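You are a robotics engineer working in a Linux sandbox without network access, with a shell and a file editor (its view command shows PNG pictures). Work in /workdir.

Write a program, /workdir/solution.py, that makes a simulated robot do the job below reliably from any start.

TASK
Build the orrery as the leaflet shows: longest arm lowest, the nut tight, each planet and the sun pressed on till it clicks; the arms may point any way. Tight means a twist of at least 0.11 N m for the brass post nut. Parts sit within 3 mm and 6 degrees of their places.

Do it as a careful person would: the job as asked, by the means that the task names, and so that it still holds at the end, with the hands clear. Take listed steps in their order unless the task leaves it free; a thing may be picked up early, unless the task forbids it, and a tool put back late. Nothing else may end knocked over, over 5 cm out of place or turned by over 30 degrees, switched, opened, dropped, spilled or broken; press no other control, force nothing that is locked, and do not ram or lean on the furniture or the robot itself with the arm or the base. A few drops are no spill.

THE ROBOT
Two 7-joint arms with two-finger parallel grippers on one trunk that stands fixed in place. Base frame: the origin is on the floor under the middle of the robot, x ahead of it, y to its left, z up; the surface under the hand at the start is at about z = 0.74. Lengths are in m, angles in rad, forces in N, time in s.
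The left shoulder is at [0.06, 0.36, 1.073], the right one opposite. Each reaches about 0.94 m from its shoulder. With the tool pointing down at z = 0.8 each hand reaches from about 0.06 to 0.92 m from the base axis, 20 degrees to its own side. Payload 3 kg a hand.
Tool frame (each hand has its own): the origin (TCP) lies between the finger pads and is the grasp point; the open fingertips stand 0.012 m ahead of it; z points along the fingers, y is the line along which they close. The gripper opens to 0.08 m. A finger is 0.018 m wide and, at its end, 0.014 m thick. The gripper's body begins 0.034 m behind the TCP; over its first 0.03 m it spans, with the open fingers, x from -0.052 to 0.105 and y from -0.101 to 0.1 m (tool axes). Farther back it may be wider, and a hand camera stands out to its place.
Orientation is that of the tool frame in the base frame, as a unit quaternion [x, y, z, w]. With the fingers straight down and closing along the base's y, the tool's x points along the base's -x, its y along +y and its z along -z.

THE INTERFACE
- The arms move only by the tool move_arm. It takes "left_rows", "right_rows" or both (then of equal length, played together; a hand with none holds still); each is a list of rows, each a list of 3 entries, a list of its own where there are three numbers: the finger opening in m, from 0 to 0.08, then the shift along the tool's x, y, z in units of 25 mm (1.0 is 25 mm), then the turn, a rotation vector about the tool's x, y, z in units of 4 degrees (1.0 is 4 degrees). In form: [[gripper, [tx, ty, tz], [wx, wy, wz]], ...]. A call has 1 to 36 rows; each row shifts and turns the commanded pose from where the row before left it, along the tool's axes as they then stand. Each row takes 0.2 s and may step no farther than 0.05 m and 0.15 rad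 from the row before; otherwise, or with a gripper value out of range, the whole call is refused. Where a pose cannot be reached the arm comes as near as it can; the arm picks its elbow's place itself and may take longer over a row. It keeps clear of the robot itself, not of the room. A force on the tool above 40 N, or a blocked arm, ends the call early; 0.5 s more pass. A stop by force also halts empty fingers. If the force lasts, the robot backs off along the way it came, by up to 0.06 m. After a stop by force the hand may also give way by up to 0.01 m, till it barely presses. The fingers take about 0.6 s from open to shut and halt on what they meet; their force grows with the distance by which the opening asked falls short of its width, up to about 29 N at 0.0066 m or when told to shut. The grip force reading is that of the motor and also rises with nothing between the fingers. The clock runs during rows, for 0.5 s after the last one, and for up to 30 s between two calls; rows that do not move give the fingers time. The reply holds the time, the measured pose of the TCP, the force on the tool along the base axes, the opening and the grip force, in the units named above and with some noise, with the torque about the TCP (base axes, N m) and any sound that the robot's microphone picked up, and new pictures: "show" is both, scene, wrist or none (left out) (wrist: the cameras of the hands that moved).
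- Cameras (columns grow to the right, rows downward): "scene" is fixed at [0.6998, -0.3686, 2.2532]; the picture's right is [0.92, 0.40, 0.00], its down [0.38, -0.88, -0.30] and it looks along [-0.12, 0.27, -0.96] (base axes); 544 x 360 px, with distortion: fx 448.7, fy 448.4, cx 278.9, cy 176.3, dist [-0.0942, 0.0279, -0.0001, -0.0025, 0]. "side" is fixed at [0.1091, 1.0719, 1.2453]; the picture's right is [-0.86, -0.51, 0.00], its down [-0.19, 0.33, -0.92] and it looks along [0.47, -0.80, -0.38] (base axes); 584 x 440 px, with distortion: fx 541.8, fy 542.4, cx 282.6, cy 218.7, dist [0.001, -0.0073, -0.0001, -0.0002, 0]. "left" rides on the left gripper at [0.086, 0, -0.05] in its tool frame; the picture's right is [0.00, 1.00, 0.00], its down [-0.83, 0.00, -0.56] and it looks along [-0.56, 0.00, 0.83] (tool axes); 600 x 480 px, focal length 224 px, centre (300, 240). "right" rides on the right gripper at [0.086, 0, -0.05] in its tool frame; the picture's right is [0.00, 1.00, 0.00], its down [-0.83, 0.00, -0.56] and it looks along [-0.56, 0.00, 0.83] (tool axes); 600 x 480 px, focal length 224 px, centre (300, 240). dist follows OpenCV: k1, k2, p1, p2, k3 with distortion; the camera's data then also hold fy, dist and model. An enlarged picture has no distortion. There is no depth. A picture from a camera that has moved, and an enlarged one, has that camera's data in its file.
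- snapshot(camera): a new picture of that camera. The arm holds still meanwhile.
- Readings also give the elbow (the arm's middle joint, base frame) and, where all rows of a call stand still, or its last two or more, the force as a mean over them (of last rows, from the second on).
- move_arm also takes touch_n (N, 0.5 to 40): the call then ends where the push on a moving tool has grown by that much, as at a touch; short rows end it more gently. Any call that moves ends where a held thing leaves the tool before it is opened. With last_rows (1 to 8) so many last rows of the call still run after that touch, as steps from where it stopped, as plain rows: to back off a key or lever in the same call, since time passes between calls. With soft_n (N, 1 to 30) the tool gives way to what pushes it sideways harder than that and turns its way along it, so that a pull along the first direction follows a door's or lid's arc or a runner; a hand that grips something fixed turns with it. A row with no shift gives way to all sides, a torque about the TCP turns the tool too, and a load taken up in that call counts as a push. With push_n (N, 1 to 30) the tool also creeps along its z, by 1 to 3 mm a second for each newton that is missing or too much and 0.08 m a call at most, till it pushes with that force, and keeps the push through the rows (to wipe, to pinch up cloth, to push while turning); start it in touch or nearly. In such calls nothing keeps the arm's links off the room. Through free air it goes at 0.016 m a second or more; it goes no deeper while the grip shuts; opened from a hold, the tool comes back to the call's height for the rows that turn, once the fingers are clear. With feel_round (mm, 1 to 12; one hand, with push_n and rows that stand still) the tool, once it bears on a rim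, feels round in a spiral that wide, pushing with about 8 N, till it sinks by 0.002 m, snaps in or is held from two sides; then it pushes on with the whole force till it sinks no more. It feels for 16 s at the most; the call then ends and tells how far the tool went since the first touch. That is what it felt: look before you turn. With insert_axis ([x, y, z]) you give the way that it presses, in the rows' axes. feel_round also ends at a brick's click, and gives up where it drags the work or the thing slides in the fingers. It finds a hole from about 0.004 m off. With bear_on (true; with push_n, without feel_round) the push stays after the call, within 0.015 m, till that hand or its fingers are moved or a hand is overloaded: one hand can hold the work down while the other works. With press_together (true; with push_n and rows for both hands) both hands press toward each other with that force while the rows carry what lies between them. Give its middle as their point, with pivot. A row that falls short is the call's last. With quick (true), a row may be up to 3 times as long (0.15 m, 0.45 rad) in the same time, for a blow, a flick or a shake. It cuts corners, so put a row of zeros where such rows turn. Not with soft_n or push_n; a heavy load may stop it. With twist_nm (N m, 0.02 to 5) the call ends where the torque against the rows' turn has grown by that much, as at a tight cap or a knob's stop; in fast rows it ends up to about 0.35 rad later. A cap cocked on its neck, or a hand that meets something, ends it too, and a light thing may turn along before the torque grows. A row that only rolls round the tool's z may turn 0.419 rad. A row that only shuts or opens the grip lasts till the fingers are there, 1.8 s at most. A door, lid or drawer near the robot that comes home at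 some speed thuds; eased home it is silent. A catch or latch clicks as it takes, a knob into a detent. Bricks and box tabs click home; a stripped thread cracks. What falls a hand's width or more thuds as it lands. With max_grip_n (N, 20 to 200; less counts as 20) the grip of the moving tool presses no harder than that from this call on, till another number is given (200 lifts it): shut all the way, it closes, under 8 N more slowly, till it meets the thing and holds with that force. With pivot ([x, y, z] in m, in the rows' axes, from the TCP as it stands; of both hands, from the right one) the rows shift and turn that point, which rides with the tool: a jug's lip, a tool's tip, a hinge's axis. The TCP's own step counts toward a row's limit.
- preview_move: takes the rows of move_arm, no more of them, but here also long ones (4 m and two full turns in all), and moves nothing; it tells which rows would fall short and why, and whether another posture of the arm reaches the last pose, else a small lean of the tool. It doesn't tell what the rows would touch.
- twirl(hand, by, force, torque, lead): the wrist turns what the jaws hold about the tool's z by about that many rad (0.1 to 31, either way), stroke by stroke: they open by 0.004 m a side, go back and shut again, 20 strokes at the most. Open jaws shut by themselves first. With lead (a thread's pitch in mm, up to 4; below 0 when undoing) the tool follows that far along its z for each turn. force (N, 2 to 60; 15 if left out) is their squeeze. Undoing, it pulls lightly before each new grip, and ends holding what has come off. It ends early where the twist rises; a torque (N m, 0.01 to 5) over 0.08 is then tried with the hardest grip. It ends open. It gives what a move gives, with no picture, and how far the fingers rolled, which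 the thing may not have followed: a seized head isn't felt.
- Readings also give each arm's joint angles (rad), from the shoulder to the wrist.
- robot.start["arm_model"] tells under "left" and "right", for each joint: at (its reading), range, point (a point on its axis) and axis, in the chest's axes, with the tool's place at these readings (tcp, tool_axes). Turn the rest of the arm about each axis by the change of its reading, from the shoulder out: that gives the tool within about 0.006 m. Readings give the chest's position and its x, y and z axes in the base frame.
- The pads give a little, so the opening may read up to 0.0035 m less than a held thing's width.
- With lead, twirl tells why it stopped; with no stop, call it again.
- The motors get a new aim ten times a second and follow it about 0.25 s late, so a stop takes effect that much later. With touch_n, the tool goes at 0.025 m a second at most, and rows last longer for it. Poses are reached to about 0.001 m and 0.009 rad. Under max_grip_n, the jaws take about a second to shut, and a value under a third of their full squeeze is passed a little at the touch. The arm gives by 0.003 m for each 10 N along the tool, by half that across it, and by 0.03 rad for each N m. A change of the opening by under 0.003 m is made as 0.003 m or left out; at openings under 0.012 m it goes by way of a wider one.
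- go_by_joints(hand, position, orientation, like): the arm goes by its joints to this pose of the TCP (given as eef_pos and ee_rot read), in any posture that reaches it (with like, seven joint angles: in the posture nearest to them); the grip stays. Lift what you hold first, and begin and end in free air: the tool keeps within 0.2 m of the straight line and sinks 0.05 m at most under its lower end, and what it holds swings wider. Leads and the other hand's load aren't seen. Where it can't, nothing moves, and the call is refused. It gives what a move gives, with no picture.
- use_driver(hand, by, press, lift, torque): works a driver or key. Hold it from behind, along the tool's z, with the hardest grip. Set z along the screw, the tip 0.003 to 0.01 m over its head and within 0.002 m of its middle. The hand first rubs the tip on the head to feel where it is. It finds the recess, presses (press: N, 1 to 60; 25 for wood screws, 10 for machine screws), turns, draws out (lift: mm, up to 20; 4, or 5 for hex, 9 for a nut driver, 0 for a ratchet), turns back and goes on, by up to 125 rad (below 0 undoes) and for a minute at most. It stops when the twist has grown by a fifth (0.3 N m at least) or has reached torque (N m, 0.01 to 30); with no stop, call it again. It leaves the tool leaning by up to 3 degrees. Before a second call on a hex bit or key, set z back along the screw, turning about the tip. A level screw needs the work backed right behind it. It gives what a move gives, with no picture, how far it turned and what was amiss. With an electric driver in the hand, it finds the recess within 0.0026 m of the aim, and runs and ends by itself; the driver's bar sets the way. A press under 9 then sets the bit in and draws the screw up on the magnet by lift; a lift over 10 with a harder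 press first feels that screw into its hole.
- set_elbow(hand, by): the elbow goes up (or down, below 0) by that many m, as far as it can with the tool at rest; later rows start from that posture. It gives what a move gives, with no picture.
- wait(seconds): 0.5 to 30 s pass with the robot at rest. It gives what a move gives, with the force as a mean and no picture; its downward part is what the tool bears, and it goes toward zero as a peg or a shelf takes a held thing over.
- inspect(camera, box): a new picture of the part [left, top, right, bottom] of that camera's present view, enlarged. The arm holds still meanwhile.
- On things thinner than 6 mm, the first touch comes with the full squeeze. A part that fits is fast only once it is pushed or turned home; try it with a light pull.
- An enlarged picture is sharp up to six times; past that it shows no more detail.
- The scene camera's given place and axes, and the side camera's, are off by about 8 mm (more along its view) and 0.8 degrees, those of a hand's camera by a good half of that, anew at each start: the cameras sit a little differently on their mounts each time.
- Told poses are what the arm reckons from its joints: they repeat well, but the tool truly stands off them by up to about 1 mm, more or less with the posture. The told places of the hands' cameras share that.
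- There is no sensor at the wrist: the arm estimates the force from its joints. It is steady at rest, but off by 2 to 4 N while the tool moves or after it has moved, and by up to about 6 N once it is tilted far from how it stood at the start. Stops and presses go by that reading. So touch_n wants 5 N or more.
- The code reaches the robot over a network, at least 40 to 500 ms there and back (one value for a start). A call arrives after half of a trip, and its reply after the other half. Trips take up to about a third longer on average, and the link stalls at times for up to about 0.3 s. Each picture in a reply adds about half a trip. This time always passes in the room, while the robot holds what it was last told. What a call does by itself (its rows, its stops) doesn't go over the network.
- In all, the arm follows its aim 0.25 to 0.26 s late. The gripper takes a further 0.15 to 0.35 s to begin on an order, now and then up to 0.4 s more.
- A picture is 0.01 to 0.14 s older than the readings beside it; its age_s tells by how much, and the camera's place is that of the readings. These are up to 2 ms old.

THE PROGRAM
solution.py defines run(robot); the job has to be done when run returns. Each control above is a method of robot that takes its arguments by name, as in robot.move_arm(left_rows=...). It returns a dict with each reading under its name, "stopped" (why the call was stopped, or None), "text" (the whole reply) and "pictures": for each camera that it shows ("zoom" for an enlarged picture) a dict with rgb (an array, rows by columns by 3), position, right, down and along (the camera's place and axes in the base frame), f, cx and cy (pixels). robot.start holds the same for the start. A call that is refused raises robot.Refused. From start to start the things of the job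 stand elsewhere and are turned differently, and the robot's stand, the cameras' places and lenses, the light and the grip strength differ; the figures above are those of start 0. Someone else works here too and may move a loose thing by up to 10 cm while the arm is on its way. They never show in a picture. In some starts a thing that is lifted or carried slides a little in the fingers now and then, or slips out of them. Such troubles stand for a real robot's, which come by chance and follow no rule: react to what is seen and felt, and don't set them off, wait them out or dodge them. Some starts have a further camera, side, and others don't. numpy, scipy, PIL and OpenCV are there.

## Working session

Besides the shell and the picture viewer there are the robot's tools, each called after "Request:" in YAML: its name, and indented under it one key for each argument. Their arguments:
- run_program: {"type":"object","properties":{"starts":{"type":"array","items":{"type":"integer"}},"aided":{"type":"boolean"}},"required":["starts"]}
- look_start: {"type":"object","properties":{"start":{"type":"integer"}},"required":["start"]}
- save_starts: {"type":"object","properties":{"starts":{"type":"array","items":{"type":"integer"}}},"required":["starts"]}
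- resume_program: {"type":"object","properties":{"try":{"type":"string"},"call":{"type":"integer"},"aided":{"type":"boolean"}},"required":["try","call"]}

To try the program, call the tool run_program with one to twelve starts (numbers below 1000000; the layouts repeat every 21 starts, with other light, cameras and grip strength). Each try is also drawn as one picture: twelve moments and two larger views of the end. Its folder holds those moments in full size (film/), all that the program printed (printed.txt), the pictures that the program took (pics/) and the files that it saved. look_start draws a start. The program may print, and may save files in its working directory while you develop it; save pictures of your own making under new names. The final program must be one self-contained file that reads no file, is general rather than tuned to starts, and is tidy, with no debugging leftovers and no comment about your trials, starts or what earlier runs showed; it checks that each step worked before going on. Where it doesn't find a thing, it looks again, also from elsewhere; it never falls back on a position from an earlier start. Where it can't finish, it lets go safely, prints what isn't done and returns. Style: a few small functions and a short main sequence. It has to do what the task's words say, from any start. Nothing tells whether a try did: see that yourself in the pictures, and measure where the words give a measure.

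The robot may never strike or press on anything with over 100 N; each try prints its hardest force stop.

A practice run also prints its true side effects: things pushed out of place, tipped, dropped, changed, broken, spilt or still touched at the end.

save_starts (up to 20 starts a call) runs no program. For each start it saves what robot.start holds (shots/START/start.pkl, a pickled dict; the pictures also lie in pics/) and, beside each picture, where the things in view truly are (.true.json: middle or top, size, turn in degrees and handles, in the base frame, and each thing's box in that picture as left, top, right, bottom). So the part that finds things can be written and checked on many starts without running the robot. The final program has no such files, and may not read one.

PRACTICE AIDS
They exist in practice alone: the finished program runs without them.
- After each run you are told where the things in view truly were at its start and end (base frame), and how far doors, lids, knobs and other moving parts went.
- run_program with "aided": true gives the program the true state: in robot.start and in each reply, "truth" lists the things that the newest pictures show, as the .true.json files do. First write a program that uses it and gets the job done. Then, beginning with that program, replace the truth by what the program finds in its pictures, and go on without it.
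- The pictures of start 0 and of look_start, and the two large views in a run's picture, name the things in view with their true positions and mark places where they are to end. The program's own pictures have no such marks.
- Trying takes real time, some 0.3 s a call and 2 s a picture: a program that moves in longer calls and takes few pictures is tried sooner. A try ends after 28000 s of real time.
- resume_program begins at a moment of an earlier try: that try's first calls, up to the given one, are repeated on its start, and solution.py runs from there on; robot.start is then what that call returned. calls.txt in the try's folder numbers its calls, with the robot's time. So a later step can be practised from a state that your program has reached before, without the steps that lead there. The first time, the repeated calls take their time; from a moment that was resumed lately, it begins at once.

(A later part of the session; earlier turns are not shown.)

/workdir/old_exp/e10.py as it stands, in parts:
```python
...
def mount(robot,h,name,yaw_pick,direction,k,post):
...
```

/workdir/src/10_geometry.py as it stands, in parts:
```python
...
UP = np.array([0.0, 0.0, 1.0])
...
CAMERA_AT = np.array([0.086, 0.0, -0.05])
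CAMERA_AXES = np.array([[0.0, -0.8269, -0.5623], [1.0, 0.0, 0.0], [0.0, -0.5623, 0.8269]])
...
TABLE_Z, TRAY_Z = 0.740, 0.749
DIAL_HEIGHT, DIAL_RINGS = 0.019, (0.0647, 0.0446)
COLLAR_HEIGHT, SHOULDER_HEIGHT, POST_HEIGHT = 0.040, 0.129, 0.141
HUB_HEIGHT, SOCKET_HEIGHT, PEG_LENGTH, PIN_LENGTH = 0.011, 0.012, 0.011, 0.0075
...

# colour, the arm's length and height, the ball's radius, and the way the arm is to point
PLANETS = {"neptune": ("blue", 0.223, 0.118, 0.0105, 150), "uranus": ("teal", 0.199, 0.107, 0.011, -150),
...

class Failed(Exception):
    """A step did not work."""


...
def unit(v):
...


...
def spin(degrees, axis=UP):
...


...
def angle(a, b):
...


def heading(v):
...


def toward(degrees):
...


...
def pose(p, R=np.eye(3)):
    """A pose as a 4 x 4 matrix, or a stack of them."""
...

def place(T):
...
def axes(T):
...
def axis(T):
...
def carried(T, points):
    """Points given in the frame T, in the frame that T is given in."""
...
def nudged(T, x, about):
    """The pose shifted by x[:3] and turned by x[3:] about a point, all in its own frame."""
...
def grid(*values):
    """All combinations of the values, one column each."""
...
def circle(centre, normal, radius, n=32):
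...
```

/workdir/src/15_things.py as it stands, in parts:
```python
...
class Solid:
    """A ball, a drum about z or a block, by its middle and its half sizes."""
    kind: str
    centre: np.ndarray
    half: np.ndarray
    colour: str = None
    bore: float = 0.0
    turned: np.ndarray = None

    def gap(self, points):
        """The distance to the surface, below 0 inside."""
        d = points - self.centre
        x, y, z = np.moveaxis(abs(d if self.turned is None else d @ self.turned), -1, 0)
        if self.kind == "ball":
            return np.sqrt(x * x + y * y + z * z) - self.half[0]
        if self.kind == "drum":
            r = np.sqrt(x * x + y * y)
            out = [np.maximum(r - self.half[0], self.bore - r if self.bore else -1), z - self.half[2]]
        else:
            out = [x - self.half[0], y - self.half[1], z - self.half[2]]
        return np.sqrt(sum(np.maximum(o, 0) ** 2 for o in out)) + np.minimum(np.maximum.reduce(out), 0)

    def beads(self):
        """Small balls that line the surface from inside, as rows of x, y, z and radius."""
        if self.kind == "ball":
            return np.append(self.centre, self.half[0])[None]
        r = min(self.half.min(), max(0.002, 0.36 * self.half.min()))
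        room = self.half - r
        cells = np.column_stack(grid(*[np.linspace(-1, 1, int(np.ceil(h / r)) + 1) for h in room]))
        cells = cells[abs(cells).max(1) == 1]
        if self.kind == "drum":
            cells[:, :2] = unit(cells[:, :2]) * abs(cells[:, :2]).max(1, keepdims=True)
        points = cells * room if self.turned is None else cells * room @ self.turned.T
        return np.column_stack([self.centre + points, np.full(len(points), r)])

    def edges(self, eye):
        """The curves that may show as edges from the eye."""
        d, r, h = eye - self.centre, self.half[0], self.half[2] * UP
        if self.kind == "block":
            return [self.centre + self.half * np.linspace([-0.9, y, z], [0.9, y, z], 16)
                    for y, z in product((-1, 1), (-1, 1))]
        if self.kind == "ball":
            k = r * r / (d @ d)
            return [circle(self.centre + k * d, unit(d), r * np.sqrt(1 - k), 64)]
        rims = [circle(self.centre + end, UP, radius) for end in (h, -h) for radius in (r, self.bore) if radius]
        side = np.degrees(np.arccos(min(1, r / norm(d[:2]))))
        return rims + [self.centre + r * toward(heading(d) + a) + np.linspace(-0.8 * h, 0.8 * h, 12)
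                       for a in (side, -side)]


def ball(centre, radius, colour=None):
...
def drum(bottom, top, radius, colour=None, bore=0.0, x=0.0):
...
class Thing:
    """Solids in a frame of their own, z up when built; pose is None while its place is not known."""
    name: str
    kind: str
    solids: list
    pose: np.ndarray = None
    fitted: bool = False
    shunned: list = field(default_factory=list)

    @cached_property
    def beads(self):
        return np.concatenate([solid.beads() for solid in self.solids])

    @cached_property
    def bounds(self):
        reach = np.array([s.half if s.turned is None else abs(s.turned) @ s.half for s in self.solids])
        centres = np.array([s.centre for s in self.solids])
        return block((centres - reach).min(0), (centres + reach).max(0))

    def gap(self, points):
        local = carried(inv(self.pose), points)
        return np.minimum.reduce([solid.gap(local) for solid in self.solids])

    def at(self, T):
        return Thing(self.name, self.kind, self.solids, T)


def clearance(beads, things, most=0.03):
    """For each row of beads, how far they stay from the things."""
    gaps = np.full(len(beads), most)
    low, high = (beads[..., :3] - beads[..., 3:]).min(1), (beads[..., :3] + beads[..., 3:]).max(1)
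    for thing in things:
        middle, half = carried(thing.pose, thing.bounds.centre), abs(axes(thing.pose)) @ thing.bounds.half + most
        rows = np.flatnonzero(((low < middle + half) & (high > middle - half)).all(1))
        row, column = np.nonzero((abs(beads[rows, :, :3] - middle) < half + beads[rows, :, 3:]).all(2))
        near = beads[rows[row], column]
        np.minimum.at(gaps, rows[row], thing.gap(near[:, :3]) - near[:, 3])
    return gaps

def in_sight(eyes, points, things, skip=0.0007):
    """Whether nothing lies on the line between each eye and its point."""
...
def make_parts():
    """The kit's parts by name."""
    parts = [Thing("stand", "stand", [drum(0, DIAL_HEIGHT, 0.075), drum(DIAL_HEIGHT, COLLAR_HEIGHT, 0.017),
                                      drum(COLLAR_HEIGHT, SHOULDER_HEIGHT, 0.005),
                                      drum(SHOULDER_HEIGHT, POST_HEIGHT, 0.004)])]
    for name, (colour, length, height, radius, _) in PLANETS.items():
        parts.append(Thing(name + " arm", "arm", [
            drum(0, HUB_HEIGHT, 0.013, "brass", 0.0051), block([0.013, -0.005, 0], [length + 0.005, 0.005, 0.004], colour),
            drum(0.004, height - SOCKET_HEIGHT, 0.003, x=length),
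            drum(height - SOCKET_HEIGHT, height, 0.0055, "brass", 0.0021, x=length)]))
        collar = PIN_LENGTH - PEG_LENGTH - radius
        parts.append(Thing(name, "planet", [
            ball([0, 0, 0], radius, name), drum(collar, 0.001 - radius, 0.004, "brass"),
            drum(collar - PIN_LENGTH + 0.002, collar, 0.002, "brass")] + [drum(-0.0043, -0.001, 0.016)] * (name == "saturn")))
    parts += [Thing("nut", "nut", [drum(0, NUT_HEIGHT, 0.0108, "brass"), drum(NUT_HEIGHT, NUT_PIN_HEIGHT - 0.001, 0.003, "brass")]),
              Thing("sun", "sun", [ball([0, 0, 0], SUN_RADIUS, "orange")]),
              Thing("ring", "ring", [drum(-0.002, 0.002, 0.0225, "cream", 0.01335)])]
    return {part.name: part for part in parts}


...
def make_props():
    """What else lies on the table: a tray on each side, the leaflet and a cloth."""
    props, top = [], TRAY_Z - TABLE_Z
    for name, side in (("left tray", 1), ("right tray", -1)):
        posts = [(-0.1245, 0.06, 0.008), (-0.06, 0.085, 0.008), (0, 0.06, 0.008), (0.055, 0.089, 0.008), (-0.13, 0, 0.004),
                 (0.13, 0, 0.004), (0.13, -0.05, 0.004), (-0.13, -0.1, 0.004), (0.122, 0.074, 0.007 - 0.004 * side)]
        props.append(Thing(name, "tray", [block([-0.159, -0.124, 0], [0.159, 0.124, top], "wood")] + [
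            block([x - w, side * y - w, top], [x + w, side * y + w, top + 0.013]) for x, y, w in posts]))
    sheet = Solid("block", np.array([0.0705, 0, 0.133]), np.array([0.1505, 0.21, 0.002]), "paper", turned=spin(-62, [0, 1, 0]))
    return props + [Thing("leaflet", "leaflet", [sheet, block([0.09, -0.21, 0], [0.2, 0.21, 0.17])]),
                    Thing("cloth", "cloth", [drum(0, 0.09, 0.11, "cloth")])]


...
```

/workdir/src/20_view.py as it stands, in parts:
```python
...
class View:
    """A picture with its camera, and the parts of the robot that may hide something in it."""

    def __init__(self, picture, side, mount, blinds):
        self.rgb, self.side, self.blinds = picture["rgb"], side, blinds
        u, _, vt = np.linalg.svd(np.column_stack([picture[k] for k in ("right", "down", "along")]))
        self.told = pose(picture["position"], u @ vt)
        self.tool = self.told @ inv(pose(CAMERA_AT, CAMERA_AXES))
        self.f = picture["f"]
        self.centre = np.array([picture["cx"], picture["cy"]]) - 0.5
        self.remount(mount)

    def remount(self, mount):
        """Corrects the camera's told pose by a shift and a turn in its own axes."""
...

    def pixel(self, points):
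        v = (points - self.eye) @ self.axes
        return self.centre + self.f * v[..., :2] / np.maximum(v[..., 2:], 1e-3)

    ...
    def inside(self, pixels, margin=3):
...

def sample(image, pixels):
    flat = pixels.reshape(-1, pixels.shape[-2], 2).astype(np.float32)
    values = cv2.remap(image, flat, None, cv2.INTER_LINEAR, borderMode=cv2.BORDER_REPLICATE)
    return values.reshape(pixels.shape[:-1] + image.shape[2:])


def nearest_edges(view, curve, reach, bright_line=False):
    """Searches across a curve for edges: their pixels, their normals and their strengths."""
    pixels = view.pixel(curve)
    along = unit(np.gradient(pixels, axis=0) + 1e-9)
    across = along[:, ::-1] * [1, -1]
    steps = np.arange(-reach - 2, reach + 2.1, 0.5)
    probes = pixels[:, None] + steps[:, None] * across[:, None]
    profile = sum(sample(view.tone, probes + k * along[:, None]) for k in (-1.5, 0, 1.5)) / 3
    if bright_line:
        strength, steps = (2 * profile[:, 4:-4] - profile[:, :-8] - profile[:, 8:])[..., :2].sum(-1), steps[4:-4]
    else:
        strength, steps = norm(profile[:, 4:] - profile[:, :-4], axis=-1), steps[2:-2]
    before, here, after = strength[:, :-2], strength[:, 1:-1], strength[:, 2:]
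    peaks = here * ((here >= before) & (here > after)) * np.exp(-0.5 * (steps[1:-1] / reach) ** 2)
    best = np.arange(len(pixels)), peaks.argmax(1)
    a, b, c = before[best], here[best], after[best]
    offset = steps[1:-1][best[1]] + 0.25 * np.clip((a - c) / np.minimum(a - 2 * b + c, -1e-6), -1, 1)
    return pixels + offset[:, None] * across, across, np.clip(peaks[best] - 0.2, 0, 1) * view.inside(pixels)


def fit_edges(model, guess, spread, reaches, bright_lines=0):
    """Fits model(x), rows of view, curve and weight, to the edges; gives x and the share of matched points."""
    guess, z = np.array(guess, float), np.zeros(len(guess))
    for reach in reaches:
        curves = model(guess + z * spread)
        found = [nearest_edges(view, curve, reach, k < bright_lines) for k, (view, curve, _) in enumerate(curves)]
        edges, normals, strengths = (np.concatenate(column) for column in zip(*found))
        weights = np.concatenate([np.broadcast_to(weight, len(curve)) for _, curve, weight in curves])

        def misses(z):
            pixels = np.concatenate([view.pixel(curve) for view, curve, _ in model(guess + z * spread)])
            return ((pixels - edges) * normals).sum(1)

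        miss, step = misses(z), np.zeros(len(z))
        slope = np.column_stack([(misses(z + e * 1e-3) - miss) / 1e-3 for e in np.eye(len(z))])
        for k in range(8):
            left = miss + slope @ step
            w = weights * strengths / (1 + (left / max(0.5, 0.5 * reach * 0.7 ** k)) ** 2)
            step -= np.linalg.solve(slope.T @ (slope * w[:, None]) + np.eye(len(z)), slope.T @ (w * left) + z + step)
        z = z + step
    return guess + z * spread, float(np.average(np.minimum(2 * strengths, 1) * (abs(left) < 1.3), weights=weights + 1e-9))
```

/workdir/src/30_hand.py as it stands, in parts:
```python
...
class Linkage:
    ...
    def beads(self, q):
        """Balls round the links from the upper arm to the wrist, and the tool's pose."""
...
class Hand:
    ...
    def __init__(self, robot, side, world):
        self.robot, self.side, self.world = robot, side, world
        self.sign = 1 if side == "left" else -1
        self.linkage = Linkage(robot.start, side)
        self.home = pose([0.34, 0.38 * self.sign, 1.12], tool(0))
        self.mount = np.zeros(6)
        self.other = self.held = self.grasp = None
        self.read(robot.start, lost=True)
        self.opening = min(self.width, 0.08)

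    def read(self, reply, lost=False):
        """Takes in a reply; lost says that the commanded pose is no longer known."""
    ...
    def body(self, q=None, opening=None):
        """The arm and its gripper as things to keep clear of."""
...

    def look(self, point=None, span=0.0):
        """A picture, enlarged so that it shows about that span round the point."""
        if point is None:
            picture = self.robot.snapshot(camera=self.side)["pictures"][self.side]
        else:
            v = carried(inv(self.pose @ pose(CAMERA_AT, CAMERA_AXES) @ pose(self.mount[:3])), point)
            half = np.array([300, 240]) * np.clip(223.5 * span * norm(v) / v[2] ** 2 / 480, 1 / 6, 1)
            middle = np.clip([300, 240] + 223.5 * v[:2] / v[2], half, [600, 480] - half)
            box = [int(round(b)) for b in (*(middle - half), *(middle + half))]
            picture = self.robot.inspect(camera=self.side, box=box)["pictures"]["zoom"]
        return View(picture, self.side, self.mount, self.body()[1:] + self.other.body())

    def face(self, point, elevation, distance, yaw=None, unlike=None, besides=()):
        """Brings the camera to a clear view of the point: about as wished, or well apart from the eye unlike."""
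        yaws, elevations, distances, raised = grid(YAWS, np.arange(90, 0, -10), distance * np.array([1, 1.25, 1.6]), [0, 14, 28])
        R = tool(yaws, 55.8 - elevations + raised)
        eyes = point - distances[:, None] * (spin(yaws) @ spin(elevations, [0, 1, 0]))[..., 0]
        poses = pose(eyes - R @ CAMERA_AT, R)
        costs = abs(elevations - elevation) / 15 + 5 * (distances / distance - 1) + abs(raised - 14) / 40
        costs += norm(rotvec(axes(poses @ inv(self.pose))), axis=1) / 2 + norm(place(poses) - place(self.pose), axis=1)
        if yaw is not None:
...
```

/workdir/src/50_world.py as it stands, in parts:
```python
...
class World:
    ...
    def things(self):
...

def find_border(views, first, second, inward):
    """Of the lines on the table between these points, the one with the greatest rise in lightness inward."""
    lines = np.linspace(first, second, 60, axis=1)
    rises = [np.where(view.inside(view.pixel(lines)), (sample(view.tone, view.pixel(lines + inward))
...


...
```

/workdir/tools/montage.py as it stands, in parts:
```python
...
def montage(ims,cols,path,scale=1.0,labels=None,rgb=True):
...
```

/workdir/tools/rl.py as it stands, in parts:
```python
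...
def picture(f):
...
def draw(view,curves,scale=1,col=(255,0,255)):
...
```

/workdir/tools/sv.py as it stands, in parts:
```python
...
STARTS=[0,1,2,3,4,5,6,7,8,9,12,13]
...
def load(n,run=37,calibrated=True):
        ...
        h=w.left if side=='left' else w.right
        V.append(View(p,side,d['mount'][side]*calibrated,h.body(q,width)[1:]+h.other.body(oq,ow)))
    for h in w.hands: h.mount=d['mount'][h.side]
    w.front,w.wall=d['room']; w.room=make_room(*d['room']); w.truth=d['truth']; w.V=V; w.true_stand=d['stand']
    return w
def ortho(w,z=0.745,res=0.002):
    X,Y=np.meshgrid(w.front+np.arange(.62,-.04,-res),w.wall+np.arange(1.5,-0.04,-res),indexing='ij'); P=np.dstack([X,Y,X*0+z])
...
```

View /workdir/view/a.png

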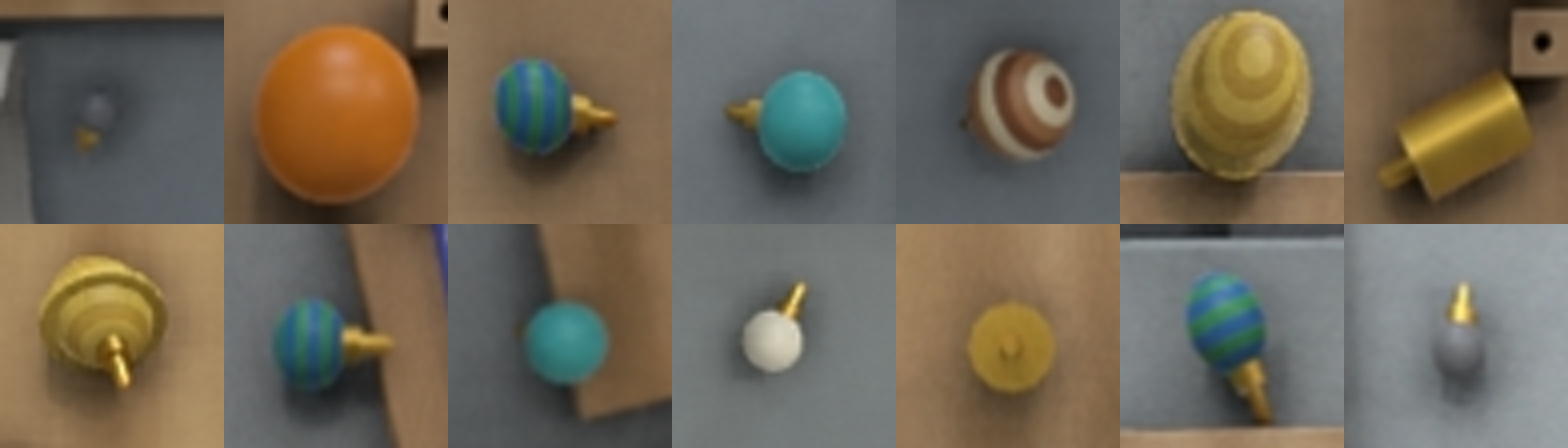

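```bash
cd /workdir && python3 - <<'EOF'
s=open('src/10_geometry.py').read()
i=s.index("# colour, the arm's"); j=s.index('class Failed')
s=s[:i]+'''# the arm's colour, length and height, the ball's colours and radius, and the way the arm is to point
PLANETS = {"neptune": ("blue", 0.223, 0.118, "blue", 0.0105, 150),
           "uranus": ("teal", 0.199, 0.107, "teal", 0.011, -150),
           "saturn": ("yellow", 0.164, 0.094, "yellow", 0.013, 180),
           "jupiter": ("brown", 0.124, 0.080, "brown cream", 0.016, 0),
           "mars": ("red", 0.098, 0.077, "red", 0.0075, 180),
           "earth": ("green", 0.078, 0.064, "sea land", 0.0095, 0),
           "venus": ("white", 0.058, 0.053, "white", 0.009, 180),
           "mercury": ("grey", 0.040, 0.044, "grey", 0.0065, 0)}

# logarithms of red over green, of blue over green and of the lightness, against the table's; the lightness's spread
COLOURS = {"table": (0, 0, 0, 0.4), "wood": (0.25, -0.35, 0, 0.4), "paper": (0.06, -0.05, 0.35, 0.25),
           "cloth": (-0.35, 0.41, -0.5, 0.5), "navy": (-0.11, 0.35, -0.9, 0.5), "brass": (0.27, -0.93, -0.2, 0.8),
           "blue": (-0.26, 0.77, -0.45, 0.6), "teal": (-0.7, -0.02, -0.1, 0.5), "yellow": (0.21, -0.78, 0, 0.5),
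           "brown": (0.41, -0.43, -0.3, 0.35), "red": (0.8, -0.2, -0.4, 0.5), "green": (-0.72, -0.52, -0.35, 0.5),
           "white": (0.08, -0.11, 0.25, 0.3), "grey": (0.055, 0, -0.25, 0.25), "cream": (0.12, -0.25, 0.25, 0.3),
           "orange": (0.62, -1.18, -0.3, 0.6), "sea": (-0.75, 0.17, -0.55, 0.4), "land": (-0.77, -0.2, -0.55, 0.4)}


'''+s[j:]
open('src/10_geometry.py','w').write(s)

s=open('src/15_things.py').read()
s=s.replace('''            return [self.centre + self.half * np.linspace([-0.9, y, z], [0.9, y, z], 16)
                    for y, z in product((-1, 1), (-1, 1))]
''','''            return [self.spread(self.half * np.roll(np.linspace([-0.97, y, z], [0.97, y, z], 20), k, 1))
                    for y, z, k in product((-1, 1), (-1, 1), range(3))]
''')
s=s.replace('''        points = cells * room if self.turned is None else cells * room @ self.turned.T
        return np.column_stack([self.centre + points, np.full(len(points), r)])
''','''        return np.column_stack([self.spread(cells * room), np.full(len(cells), r)])

    def probes(self):
        """Where its colour is to show and where not, as rows of points, blur and weight."""
        r = np.sort(self.half)[1]
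        if r > 0.03:
            rim = toward(np.arange(0, 360, 12))
            rim /= abs(rim).max(1, keepdims=True) if self.kind == "block" else 1
            return [(self.spread(rim * (self.half - side * 0.008) + self.half * UP), 0.004, side) for side in (1, -1)]
        core, longest = np.zeros((1, 3)), np.eye(3)[self.half.argmax()]
        if self.bore > r / 2:
            core, r = toward(np.arange(0, 360, 30)) * (r + self.bore) / 2, (r - self.bore) / 2
        elif self.half.max() > 2 * r:
            core = np.linspace(-longest, longest, 10) * (self.half.max() - r)
        weight = min(r, 0.006) / 0.006
        return [(self.spread(core), 0.5 * r, weight), (self.spread(core), 1.5 * r, -weight)]
''')
s=s.replace('''    def gap(self, points):
        """The distance to the surface''','''    def spread(self, offsets):
        return self.centre + (offsets if self.turned is None else offsets @ self.turned.T)

    def gap(self, points):
        """The distance to the surface''')
s=s.replace('drum(0, DIAL_HEIGHT, 0.075), drum(DIAL_HEIGHT, COLLAR_HEIGHT, 0.017)','drum(0, DIAL_HEIGHT, 0.075, "navy"), drum(DIAL_HEIGHT, COLLAR_HEIGHT, 0.017, "brass")')
s=s.replace('(colour, length, height, radius, _)','(colour, length, height, tints, radius, _)').replace('ball([0, 0, 0], radius, name)','ball([0, 0, 0], radius, tints)')
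s=s.replace('drum(0, 0.09, 0.11, "cloth")','drum(0, 0.06, 0.11, "cloth"), drum(0, 0.11, 0.14)')
open('src/15_things.py','w').write(s)

s=open('src/20_view.py').read()
s=s.replace('''    def __init__(self, picture, side, mount, blinds):
        self.rgb, self.side, self.blinds = picture["rgb"], side, blinds
''','''    def __init__(self, picture, hand, depth):
        self.rgb, self.hand, self.blinds = picture["rgb"], hand, hand.body()[1:] + hand.other.body()
''').replace('''        self.f = picture["f"]
''','''        self.f, self.scale = picture["f"], picture["f"] / depth
''').replace('self.remount(mount)\n\n    def remount','self.remount(hand.mount)\n\n    def remount')
s=s.replace('''    def pixel(self, points):''','''    @cached_property
    def shades(self):
        """For each pixel the three figures of COLOURS."""
        red, green, blue = np.moveaxis(np.log(cv2.GaussianBlur(self.rgb.astype(np.float32), (0, 0), 0.8) + 2), 2, 0)
        a, b, light = red - green - self.hand.cast[0], blue - green - self.hand.cast[1], (red + green + blue) / 3
        ground = np.any([np.hypot(a - COLOURS[k][0], b - COLOURS[k][1]) < 0.045 for k in ("table", "wood")], 0)
        return np.dstack([a, b, light - np.median(light[ground | (ground.mean() < 0.05)])]).astype(np.float32)

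    def likeness(self, colour):
        """How like the colour each pixel is, from 0 to 1; a paler or deeper shade of it still counts."""
        a, b, light, spread = COLOURS[colour]
        depth, (x, y) = np.hypot(a, b), unit(np.array([a + 1e-6, b]))
        scales = np.array([[0.03 + 0.2 * depth], [0.025 + 0.06 * depth], [spread]])
        matrix = np.array([[x, y, 0, -depth], [-y, x, 0, 0], [0, 0, 1, -light]]) / scales
        return np.exp(-0.5 * (cv2.transform(self.shades, matrix) ** 2).sum(2))

    def uncovered(self, things):
        """1 for the pixels that none of the things takes up."""
        mask = np.ones(self.rgb.shape[:2], np.float32)
        for thing in things:
            for solid in thing.solids:
                points = carried(thing.pose, np.concatenate(solid.edges(carried(inv(thing.pose), self.eye))))
                points = points[(points - self.eye) @ self.axes[:, 2] > 0.035]
                if len(points):
                    hull = cv2.convexHull(np.round(self.pixel(points)).astype(np.int32))
                    cv2.fillConvexPoly(mask, hull, 0)
        return cv2.erode(mask, np.ones((5, 5)))

    def pixel(self, points):''')
s=s.replace('''def sample(image, pixels):
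    flat = pixels.reshape(-1, pixels.shape[-2], 2).astype(np.float32)
    values = cv2.remap(image, flat, None, cv2.INTER_LINEAR, borderMode=cv2.BORDER_REPLICATE)
    return values.reshape(pixels.shape[:-1] + image.shape[2:])
''','''def sample(image, pixels):
    """The image's values at the pixels, 0 outside it."""
    count = pixels.size // 2
    rows = np.resize(pixels.astype(np.float32), (count // 256 + 1, 256, 2))
    values = cv2.remap(image, rows, None, cv2.INTER_LINEAR).reshape((-1,) + image.shape[2:])
    return values[:count].reshape(pixels.shape[:-1] + image.shape[2:])
''')
s=s.replace("np.clip(peaks[best] - 0.2, 0, 1) * view.inside(pixels)","np.clip(peaks[best] - 0.2, 0, 1) * view.inside(pixels, reach + 4)")
s=s.replace("weights = np.concatenate([np.broadcast_to(weight, len(curve)) for _, curve, weight in curves])","weights = np.concatenate([weight * view.inside(view.pixel(curve), reach + 4) for view, curve, weight in curves])").replace(" * view.inside(pixels, reach + 4)\n","\n")
open('src/20_view.py','w').write(s)

s=open('src/30_hand.py').read()
s=s.replace("        self.mount = np.zeros(6)\n","        self.mount, self.cast = np.zeros(6), np.zeros(2)\n")
i=s.index('    def look(self'); j=s.index('    def face(')
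s=s[:i]+'''    def look(self, point, span):
        """A picture, enlarged so that it shows about that span round the point."""
        v = carried(inv(self.pose @ pose(CAMERA_AT, CAMERA_AXES) @ pose(self.mount[:3])), point)
        half = np.array([300, 240]) * np.clip(223.5 * span * norm(v) / v[2] ** 2 / 480, 1 / 6, 1)
        middle = np.clip([300, 240] + 223.5 * v[:2] / v[2], half, [600, 480] - half)
        box = [int(round(b)) for b in (*(middle - half), *(middle + half))]
        return View(self.robot.inspect(camera=self.side, box=box)["pictures"]["zoom"], self, max(v[2], 0.05))

'''+s[j:]
open('src/30_hand.py','w').write(s)
EOF
cat > src/45_finding.py <<'EOF'
# ---------------------------------------------------------------- finding things in pictures

class Evidence:
    """What some pictures show of a thing's colours, where no known thing covers them."""

    def __init__(self, thing, views, known=()):
        self.layers = []
        for view in views:
            mask = view.uncovered([*view.blinds, *known])
            maps = []
            for solid in thing.solids:
                if solid.colour:
                    like = mask * np.minimum(sum(view.likeness(colour) for colour in solid.colour.split()), 1)
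                    maps += [cv2.GaussianBlur(like, (0, 0), blur * view.scale) for _, blur, _ in solid.probes()]
            self.layers.append((view, mask, maps))
        self.probes = [probe for solid in thing.solids if solid.colour for probe in solid.probes()]

    def score(self, poses, count=None):
        """How well the thing's colours, or those of its first probes, show at each pose."""
        total = 0
        for k, (points, _, weight) in enumerate(self.probes[:count]):
            points, shown, seen = carried(poses, points), 0, 0
            for view, mask, maps in self.layers:
                pixels = view.pixel(points)
                free = sample(mask, pixels)
                shown, seen = shown + free * sample(maps[k], pixels), seen + free
            total += weight * (shown / (seen + 0.25)).mean(1)
        return total / sum(max(weight, 0) for _, _, weight in self.probes[:count])

    def climb(self, poses, about, shift, twist):
        """Shakes each pose about a point of the thing, ever less, and keeps the best; gives them best first."""
        random = np.random.default_rng(0)
        for size in (1, 1, 0.6, 0.6, 0.35, 0.35, 0.2, 0.1):
            x = random.normal(size=(len(poses), 150, 6)) * np.repeat([shift, np.radians(twist)], 3) * size
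            x[:, 0], x[:, 1:75, :3] = 0, 0
            trials = nudged(poses[:, None], x * random.integers(0, 2, x.shape), about)
            scores = self.score(trials.reshape(-1, 4, 4)).reshape(len(poses), -1)
            poses = trials[np.arange(len(poses)), scores.argmax(1)]
        order = np.argsort(-scores.max(1))
        return poses[order], scores.max(1)[order]


def outline(view, thing, about, span, others):
    """The thing's edges within the span round a point of it, in its own frame, with weights for what shows."""
    curves = []
    for curve in (c for solid in thing.solids if solid.drawn for c in solid.edges(carried(inv(thing.pose), view.eye))):
        pixels = view.pixel(carried(thing.pose, curve))
        weight = np.minimum(norm(np.gradient(pixels, axis=0), axis=1) / 3, 1) * view.inside(pixels)
        curves.append((curve, weight * (norm(curve - about, axis=1) < span)))
    points, weights = (np.concatenate(column) for column in zip(*curves))
    some = np.flatnonzero(weights)
    if len(some):
        weights[some] *= in_sight(view.eye, carried(thing.pose, points[some]), [thing, *view.blinds, *others])
    parts = np.split(weights, np.cumsum([len(curve) for curve, _ in curves])[:-1])
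    return [(curve, weight) for (curve, _), weight in zip(curves, parts) if weight.any()]


def refine(thing, views, about, span=1.0, spread=(0.003, 5), others=(), reaches=(5, 3, 2)):
    """The pose at which the thing's edges round a point of it fit the pictures, and the share that matches."""
    curves = [(view, *edge) for view in views for edge in outline(view, thing, about, span, others)]
    if not curves:
        return thing.pose, 0.0

    def model(x):
        T = nudged(thing.pose, x, about)
        return [(view, carried(T, curve), weight) for view, curve, weight in curves]

    x, match = fit_edges(model, np.zeros(6), np.repeat([spread[0], np.radians(spread[1])], 3), reaches)
    return nudged(thing.pose, x, about), match


def rests(thing):
    """The ways in which the thing can lie, each with the height of its origin."""
    if thing.kind == "arm":
        leans = spin([0, 88, -88], [1, 0, 0])
    elif thing.kind == "planet":
        r = thing.solids[0].half[0]
        leans = spin([0, 51, 122] if thing.name == "saturn" else [4 + np.degrees(np.arccos(r / (r + PEG_LENGTH)))], [0, 1, 0])
    else:
        leans = spin([0, 90] if thing.kind == "nut" else [0], [0, 1, 0])
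    return [(R, (thing.beads[:, 3] - thing.beads[:, :3] @ R[2]).max()) for R in leans]


def peaks(points, values, count, apart):
    """Where the values are highest, no two nearer than apart."""
    values, found = values.copy(), []
    while len(found) < count and values.max() > -1:
        found.append(values.argmax())
        values[norm(points - points[found[-1]], axis=1) < apart] = -1
    return found


def search(world, thing, views, low, high):
    """The likeliest pose of a thing that lies between two corners, and a mark for it from 0 to about 1."""
    known = [t for t in world.things() if t is not thing and t.kind not in ("room", "unseen", "tray")]
    evidence, anchor = Evidence(thing, views, known), thing.solids[0].centre
    xy = np.column_stack(grid(*[np.arange(a, b, 0.004) for a, b in zip(low[:2], high[:2])]))
    floor, seeds = world.floor(xy), []
    for R, height in rests(thing):
        spots = np.column_stack([xy, floor + height + R[2] @ anchor])
        values = evidence.score(pose(spots - R @ anchor, R), 2)
        for spot in spots[peaks(spots, np.where(thing.allows(spots), values, -1), 14, 0.012)]:
            turns = spin(np.arange(0, 360, 3)) @ R
            seeds.append(pose(spot - turns @ anchor, turns))
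    seeds = np.concatenate(seeds)
    tips = carried(seeds, np.array([anchor, thing.solids[-1].centre])).reshape(-1, 6)
    seeds = seeds[peaks(tips, evidence.score(seeds), 12, 0.015)]
    poses, scores = evidence.climb(seeds, anchor, 0.003, 9)
    fits = [refine(thing.at(T), views, anchor, others=known, reaches=(4, 2)) for T in poses[:5]]
    marks = [0.5 * match + evidence.score(T[None])[0] for T, match in fits]
    return fits[np.argmax(marks)][0], max(marks)


def search_prop(world, thing, views, low, high):
    """Finds a wide thing that stands square to the table's edge, more or less, between two corners."""
    evidence = Evidence(thing, views)
    x, y, turned = grid(*[np.arange(a, b, 0.01) for a, b in zip(low, high)], np.arange(-12, 13, 3))
    poses = pose(np.column_stack([x, y, TABLE_Z + 0 * x]), spin(turned))
    for _ in range(2):
        scores = evidence.score(poses)
        x, y, turned = grid(*[np.arange(-0.006, 0.0061, 0.001)] * 2, np.arange(-2, 2.1, 0.5))
        best, poses = poses[scores.argmax()], poses[scores.argmax()] @ pose(np.column_stack([x, y, 0 * x]), spin(turned))
    thing.pose = best if scores.max() > 0.15 else None
    return scores.max()


EOF
python3 - <<'EOF'
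s=open('/workdir/src/15_things.py').read()
s=s.replace('''    turned: np.ndarray = None
''','''    turned: np.ndarray = None
    drawn: bool = True
''')
s=s.replace('''    def at(self, T):''','''    def allows(self, points):
        """Whether the points lie away from where it was looked for in vain."""
        return np.all([norm(points - wrong, axis=-1) > 0.015 for wrong in [np.zeros(3), *self.shunned]], 0)

    def at(self, T):''')
open('/workdir/src/15_things.py','w').write(s)
s=open('/workdir/src/50_world.py').read()
s=s.replace('''

def find_border''','''
    def floor(self, xy):
        """The height of the table or of a tray at these places."""
        points = np.column_stack([xy, np.full(len(xy), TABLE_Z + 0.004)])
        trays = [tray.gap(points) < 0 for tray in self.props[:2] if tray.pose is not None]
        return np.where(np.any(trays, 0), TRAY_Z, np.full(len(xy), TABLE_Z))


def find_border''')
s+='''def find_props(world, views):
    """Finds the trays, the leaflet, the cloth and the stand."""
    corner = np.array([world.front, world.wall])
    ranges = [([0.1, 0.8], [0.35, 1.2]), ([0.1, 0.15], [0.35, 0.55]), ([0.25, 0.45], [0.55, 0.9]),
              ([0.05, 1.2], [0.4, 1.55]), ([0.07, 0.4], [0.4, 0.95])]
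    return [search_prop(world, thing, views, corner + low, corner + high) for thing, (low, high) in zip(world.props + [world.stand], ranges)]


def find_cast(view, world):
    """Takes the camera's colour cast from the bare table."""
    x, y = grid(world.front + np.arange(0.02, 0.35, 0.01), world.wall + np.arange(0.05, 1.2, 0.01))
    pixels = view.pixel(np.column_stack([x, y, TABLE_Z + 0 * x]))
    shades = sample(view.shades, pixels[view.inside(pixels)])[:, :2]
    view.hand.cast = view.hand.cast + np.median(shades[norm(shades - [-0.06, 0.03], axis=1) < 0.15], 0)


'''
open('/workdir/src/50_world.py','w').write(s)
s=open('/workdir/tools/sv.py').read()
s=s.replace("V.append(View(p,side,d['mount'][side]*calibrated,h.body(q,width)[1:]+h.other.body(oq,ow)))","h.joints,h.width,h.other.joints,h.other.width=q,width,oq,ow; h.mount=d['mount'][side]*calibrated; V.append(View(p,h,0.40))")
s=s.replace("    return w\ndef ortho","    for v in V[:2]: find_cast(v,w)\n    return w\ndef ortho")
s+='''
def overlay(view,things,scale=1):
    return draw(view,[carried(t.pose,c)[wt>0] for t in things for c,wt in outline(view,t,np.zeros(3),1,[])],scale)
def crop(view,thing,size=130,px=260):
    p=carried(thing.pose,thing.bounds.centre); u=view.pixel(p); half=max(24,1.2*norm(thing.bounds.half)*view.scale); k=px/2/half
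    M=np.array([[k,0,px/2-k*u[0]],[0,k,px/2-k*u[1]]]); im=cv2.warpAffine(view.rgb,M,(px,px),flags=cv2.INTER_CUBIC)
    for c,wt in outline(view,thing,np.zeros(3),1,[]):
        for q in view.pixel(carried(thing.pose,c))[wt>0]: cv2.circle(im,tuple(np.round((q*k+M[:,2])*16).astype(int)),10,(255,0,255),-1,cv2.LINE_AA,4)
    return im
def error(w,part):
    """Distance between the truth's middle and that of the found pose, and the tilts."""
    key=part.name.split()[0]+(' arm' if part.kind=='arm' else ' ball' if part.kind=='planet' else '')
    t=[t for n,t in w.truth.items() if n.endswith(key)]
    if not t: return None
    return 1000*norm(carried(part.pose,part.bounds.centre)-t[0]['centre']), angle(axis(part.pose),UP)-t[0]['tilt']
'''
open('/workdir/tools/sv.py','w').write(s)
EOF
sed -i 's/^def pic(n,k.*//' tools/rl.py; tools/build.sh; cat > tools/det1.py <<'EOF'
from sv import *
import time
ORDER=[n+' arm' for n in PLANETS]+['sun','ring','nut']+['saturn','jupiter','uranus','neptune','earth','mars','venus','mercury']
for n in [int(a) for a in sys.argv[1:]] or STARTS:
    w=load(n); w.unseen=[]; V=w.V[2:8]; t=time.time()
    sc=find_props(w,V); c=np.array([w.front,w.wall,0])
    print(n,'props',np.round(sc,2),[np.round([*(place(p.pose)-c)[:2],heading(p.pose[:3,0])],2).tolist() for p in w.props if p.pose is not None],np.round(1000*(place(w.stand.pose)-place(w.true_stand))[:2]),f'{time.time()-t:.0f}s')
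    out=[]; ims=[]
    for name in ORDER:
        p=w.parts[name]; p.pose,mark=search(w,p,V,c+[-.03,.02,0],c+[.62,1.3,0]); e=error(w,p)
        out.append(f"{name[:3]}{'A'*(p.kind=='arm')} {mark:.2f}"+(f" {e[0]:.0f}/{e[1]:.0f}" if e else ''))
        v=max(V,key=lambda v:v.inside(v.pixel(place(p.pose)),15)-norm(v.eye-place(p.pose))); ims.append(crop(v,p,px=200))
        if mark<.35: p.pose=None
    print('  ',' | '.join(out),f'{time.time()-t:.0f}s',flush=True)
    montage(ims,10,f'/workdir/view/det{n}.png',0.9)
EOF
cd tools && python3 det1.py 0
```

```text
0 props [0.7  0.72 0.32 0.33 0.3 ] [[0.21, 0.98, 0.0], [0.21, 0.34, 0.0], [0.38, 0.66, 0.5], [0.21, 1.4, 7.0]] [5. 1.] 2s
   nepA 0.77 0/0 | uraA 0.73 2/0 | satA 0.70 2/2 | jupA 0.70 2/0 | marA 0.27 133/92 | earA 0.29 555/91 | venA 0.85 1/0 | merA 0.75 1/1 | sun 0.87 | rin 0.82 1/2 | nut 0.77 | sat 0.63 4/25 | jup 0.51 2/-8 | ura 0.75 1/11 | nep 0.65 2/6 | ear 0.62 2/19 | mar 0.71 1/-6 | ven 0.79 | mer 0.36 16s
```

View /workdir/view/det0.png

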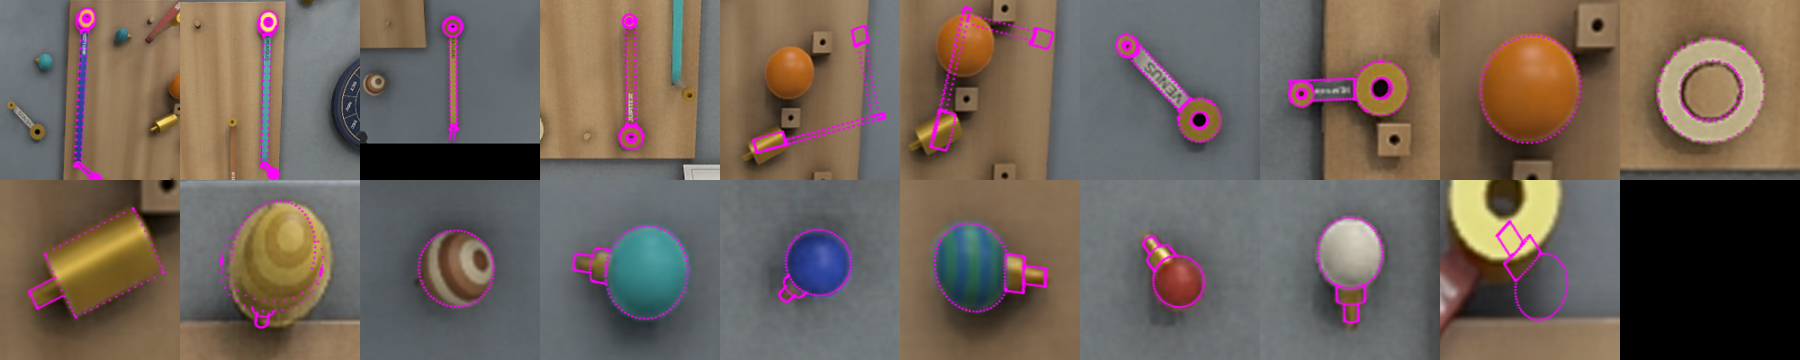

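```bash
cd /workdir/tools && python3 - <<'EOF'
from sv import *
w=load(0); ims=[]
for v in (w.V[3],w.V[5]):
    ims+=[v.rgb,(255*np.dstack([v.likeness('red')+v.likeness('brass'),v.likeness('green')+v.likeness('brass'),v.likeness('grey')]).clip(0,1)*v.uncovered(v.blinds)[...,None]).astype(np.uint8)]
montage(ims,2,'/workdir/view/a.png',1.0)
EOF
```

```text
(no output)
```

View /workdir/view/a.png

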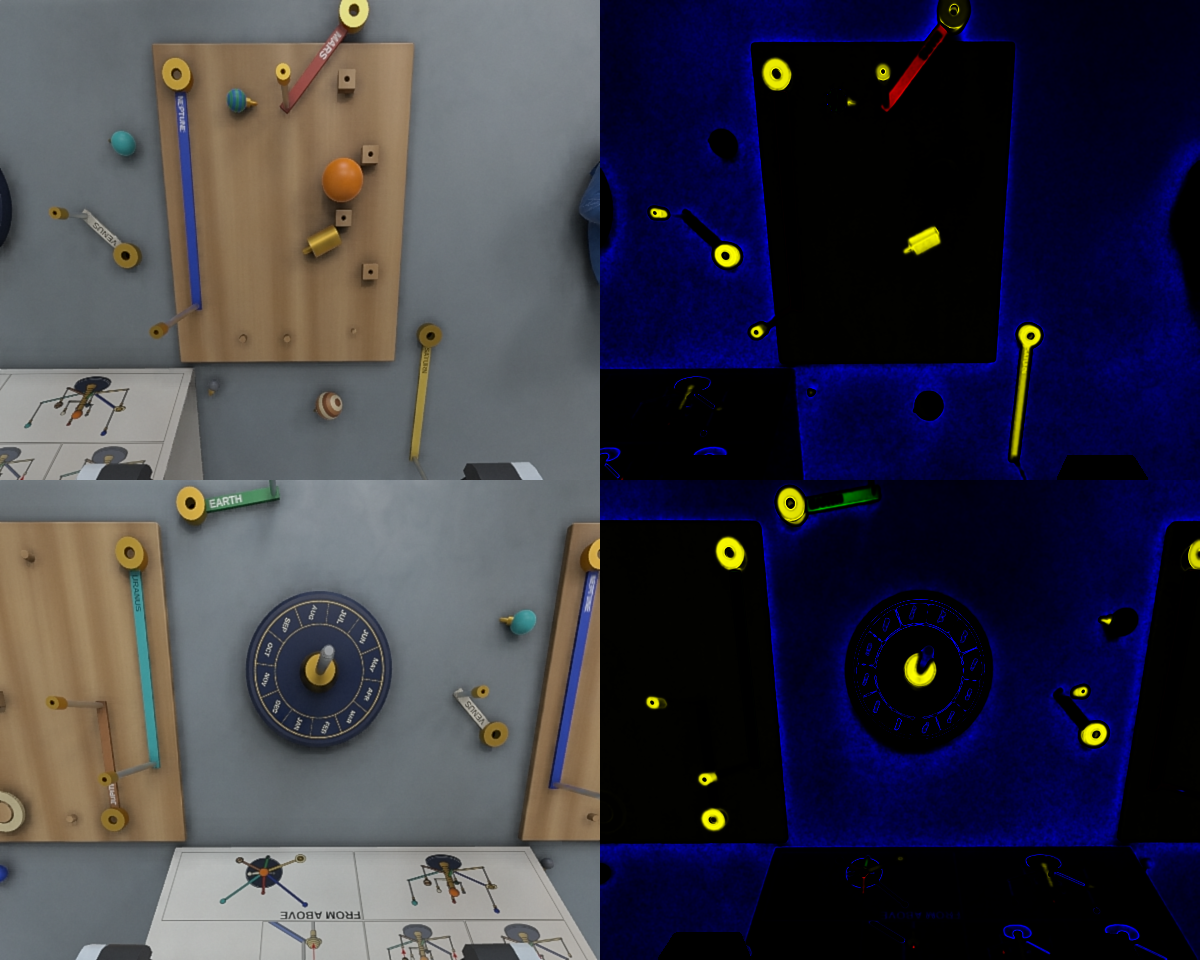

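```bash
cd /workdir/tools && python3 - <<'EOF'
from sv import *
def show(v,u,r=2): print(np.round(v.shades[u[1]-r:u[1]+r+1,u[0]-r:u[0]+r+1].mean((0,1)),3),end=' ')
w=load(0); v=w.V[3]
print('mercury',end=' '); show(v,(213,384)); print('table near',end=' '); show(v,(228,390)); show(v,(250,400)); show(v,(330,425)); print('glint',end=' '); show(v,(354,20),1); show(v,(345,10),1);print('pin',end=' '); show(v,(210,393),1); print()
for n,p in ((3,(.45,.55)),(6,(.325,.42)),(7,(.73,.50)),(8,(.535,.255)),(5,(.75,.17)),(1,(.71,.45))):
    w=load(n); p=np.array([*p,.747])
    for v in sorted(w.V[2:8],key=lambda v:norm(v.eye-p))[:2]:
        u=np.round(v.pixel(p)).astype(int)
        if not v.inside(u,10): continue
        b=cv2.GaussianBlur(v.likeness('brass'),(0,0),2); x0,y0=np.maximum(u-25,0); sub=b[y0:u[1]+25,x0:u[0]+25]; j=np.unravel_index(sub.argmax(),sub.shape); c=np.array([x0+j[1],y0+j[0]])
        s=cv2.GaussianBlur(v.shades,(0,0),2.0); ring=(c+11*toward(np.arange(0,360,20))[:,:2]); val=sample(s,ring); k=(val[:,0]+val[:,1]).argmax()
        print(n,np.round(val[k],3),'around',np.round(np.median(val,0),3),round(float(sub.max()),2))
EOF
```

```text
mercury [ 0.031  0.023 -0.236] table near [ 0.001  0.006 -0.126] [-0.002  0.008 -0.064] [ 0.006 -0.005 -0.187] glint [ 0.096 -0.542  0.569] [ 0.089 -0.514  0.583] pin [ 0.219 -0.446 -0.395] 
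3 [ 0.044  0.007 -0.247] around [ 0.011 -0.001  0.039] 0.1
3 [ 0.04   0.002 -0.215] around [ 0.011 -0.001  0.074] 0.09
6 [ 0.027  0.004 -0.302] around [ 0.028 -0.008 -0.306] 0.39
6 [ 0.045 -0.011 -0.467] around [ 0.028 -0.008 -0.206] 0.51
7 [ 0.044 -0.041 -0.228] around [ 0.247 -0.336 -0.009] 0.01
7 [ 0.055 -0.052 -0.087] around [ 0.107 -0.118  0.05 ] 0.0
8 [0.006 0.001 0.01 ] around [ 0.005 -0.003  0.017] 0.0
8 [ 0.009 -0.005 -0.003] around [ 0.002 -0.008 -0.011] 0.0
5 [ 0.026  0.016 -0.218] around [ 0.005 -0.004 -0.154] 0.18
5 [ 0.027  0.016 -0.144] around [ 0.011 -0.007 -0.219] 0.53
1 [ 0.07  -0.019 -0.212] around [ 0.27  -0.352 -0.186] 0.17
1 [ 0.062 -0.007 -0.146] around [ 0.262 -0.348 -0.105] 0.1
```

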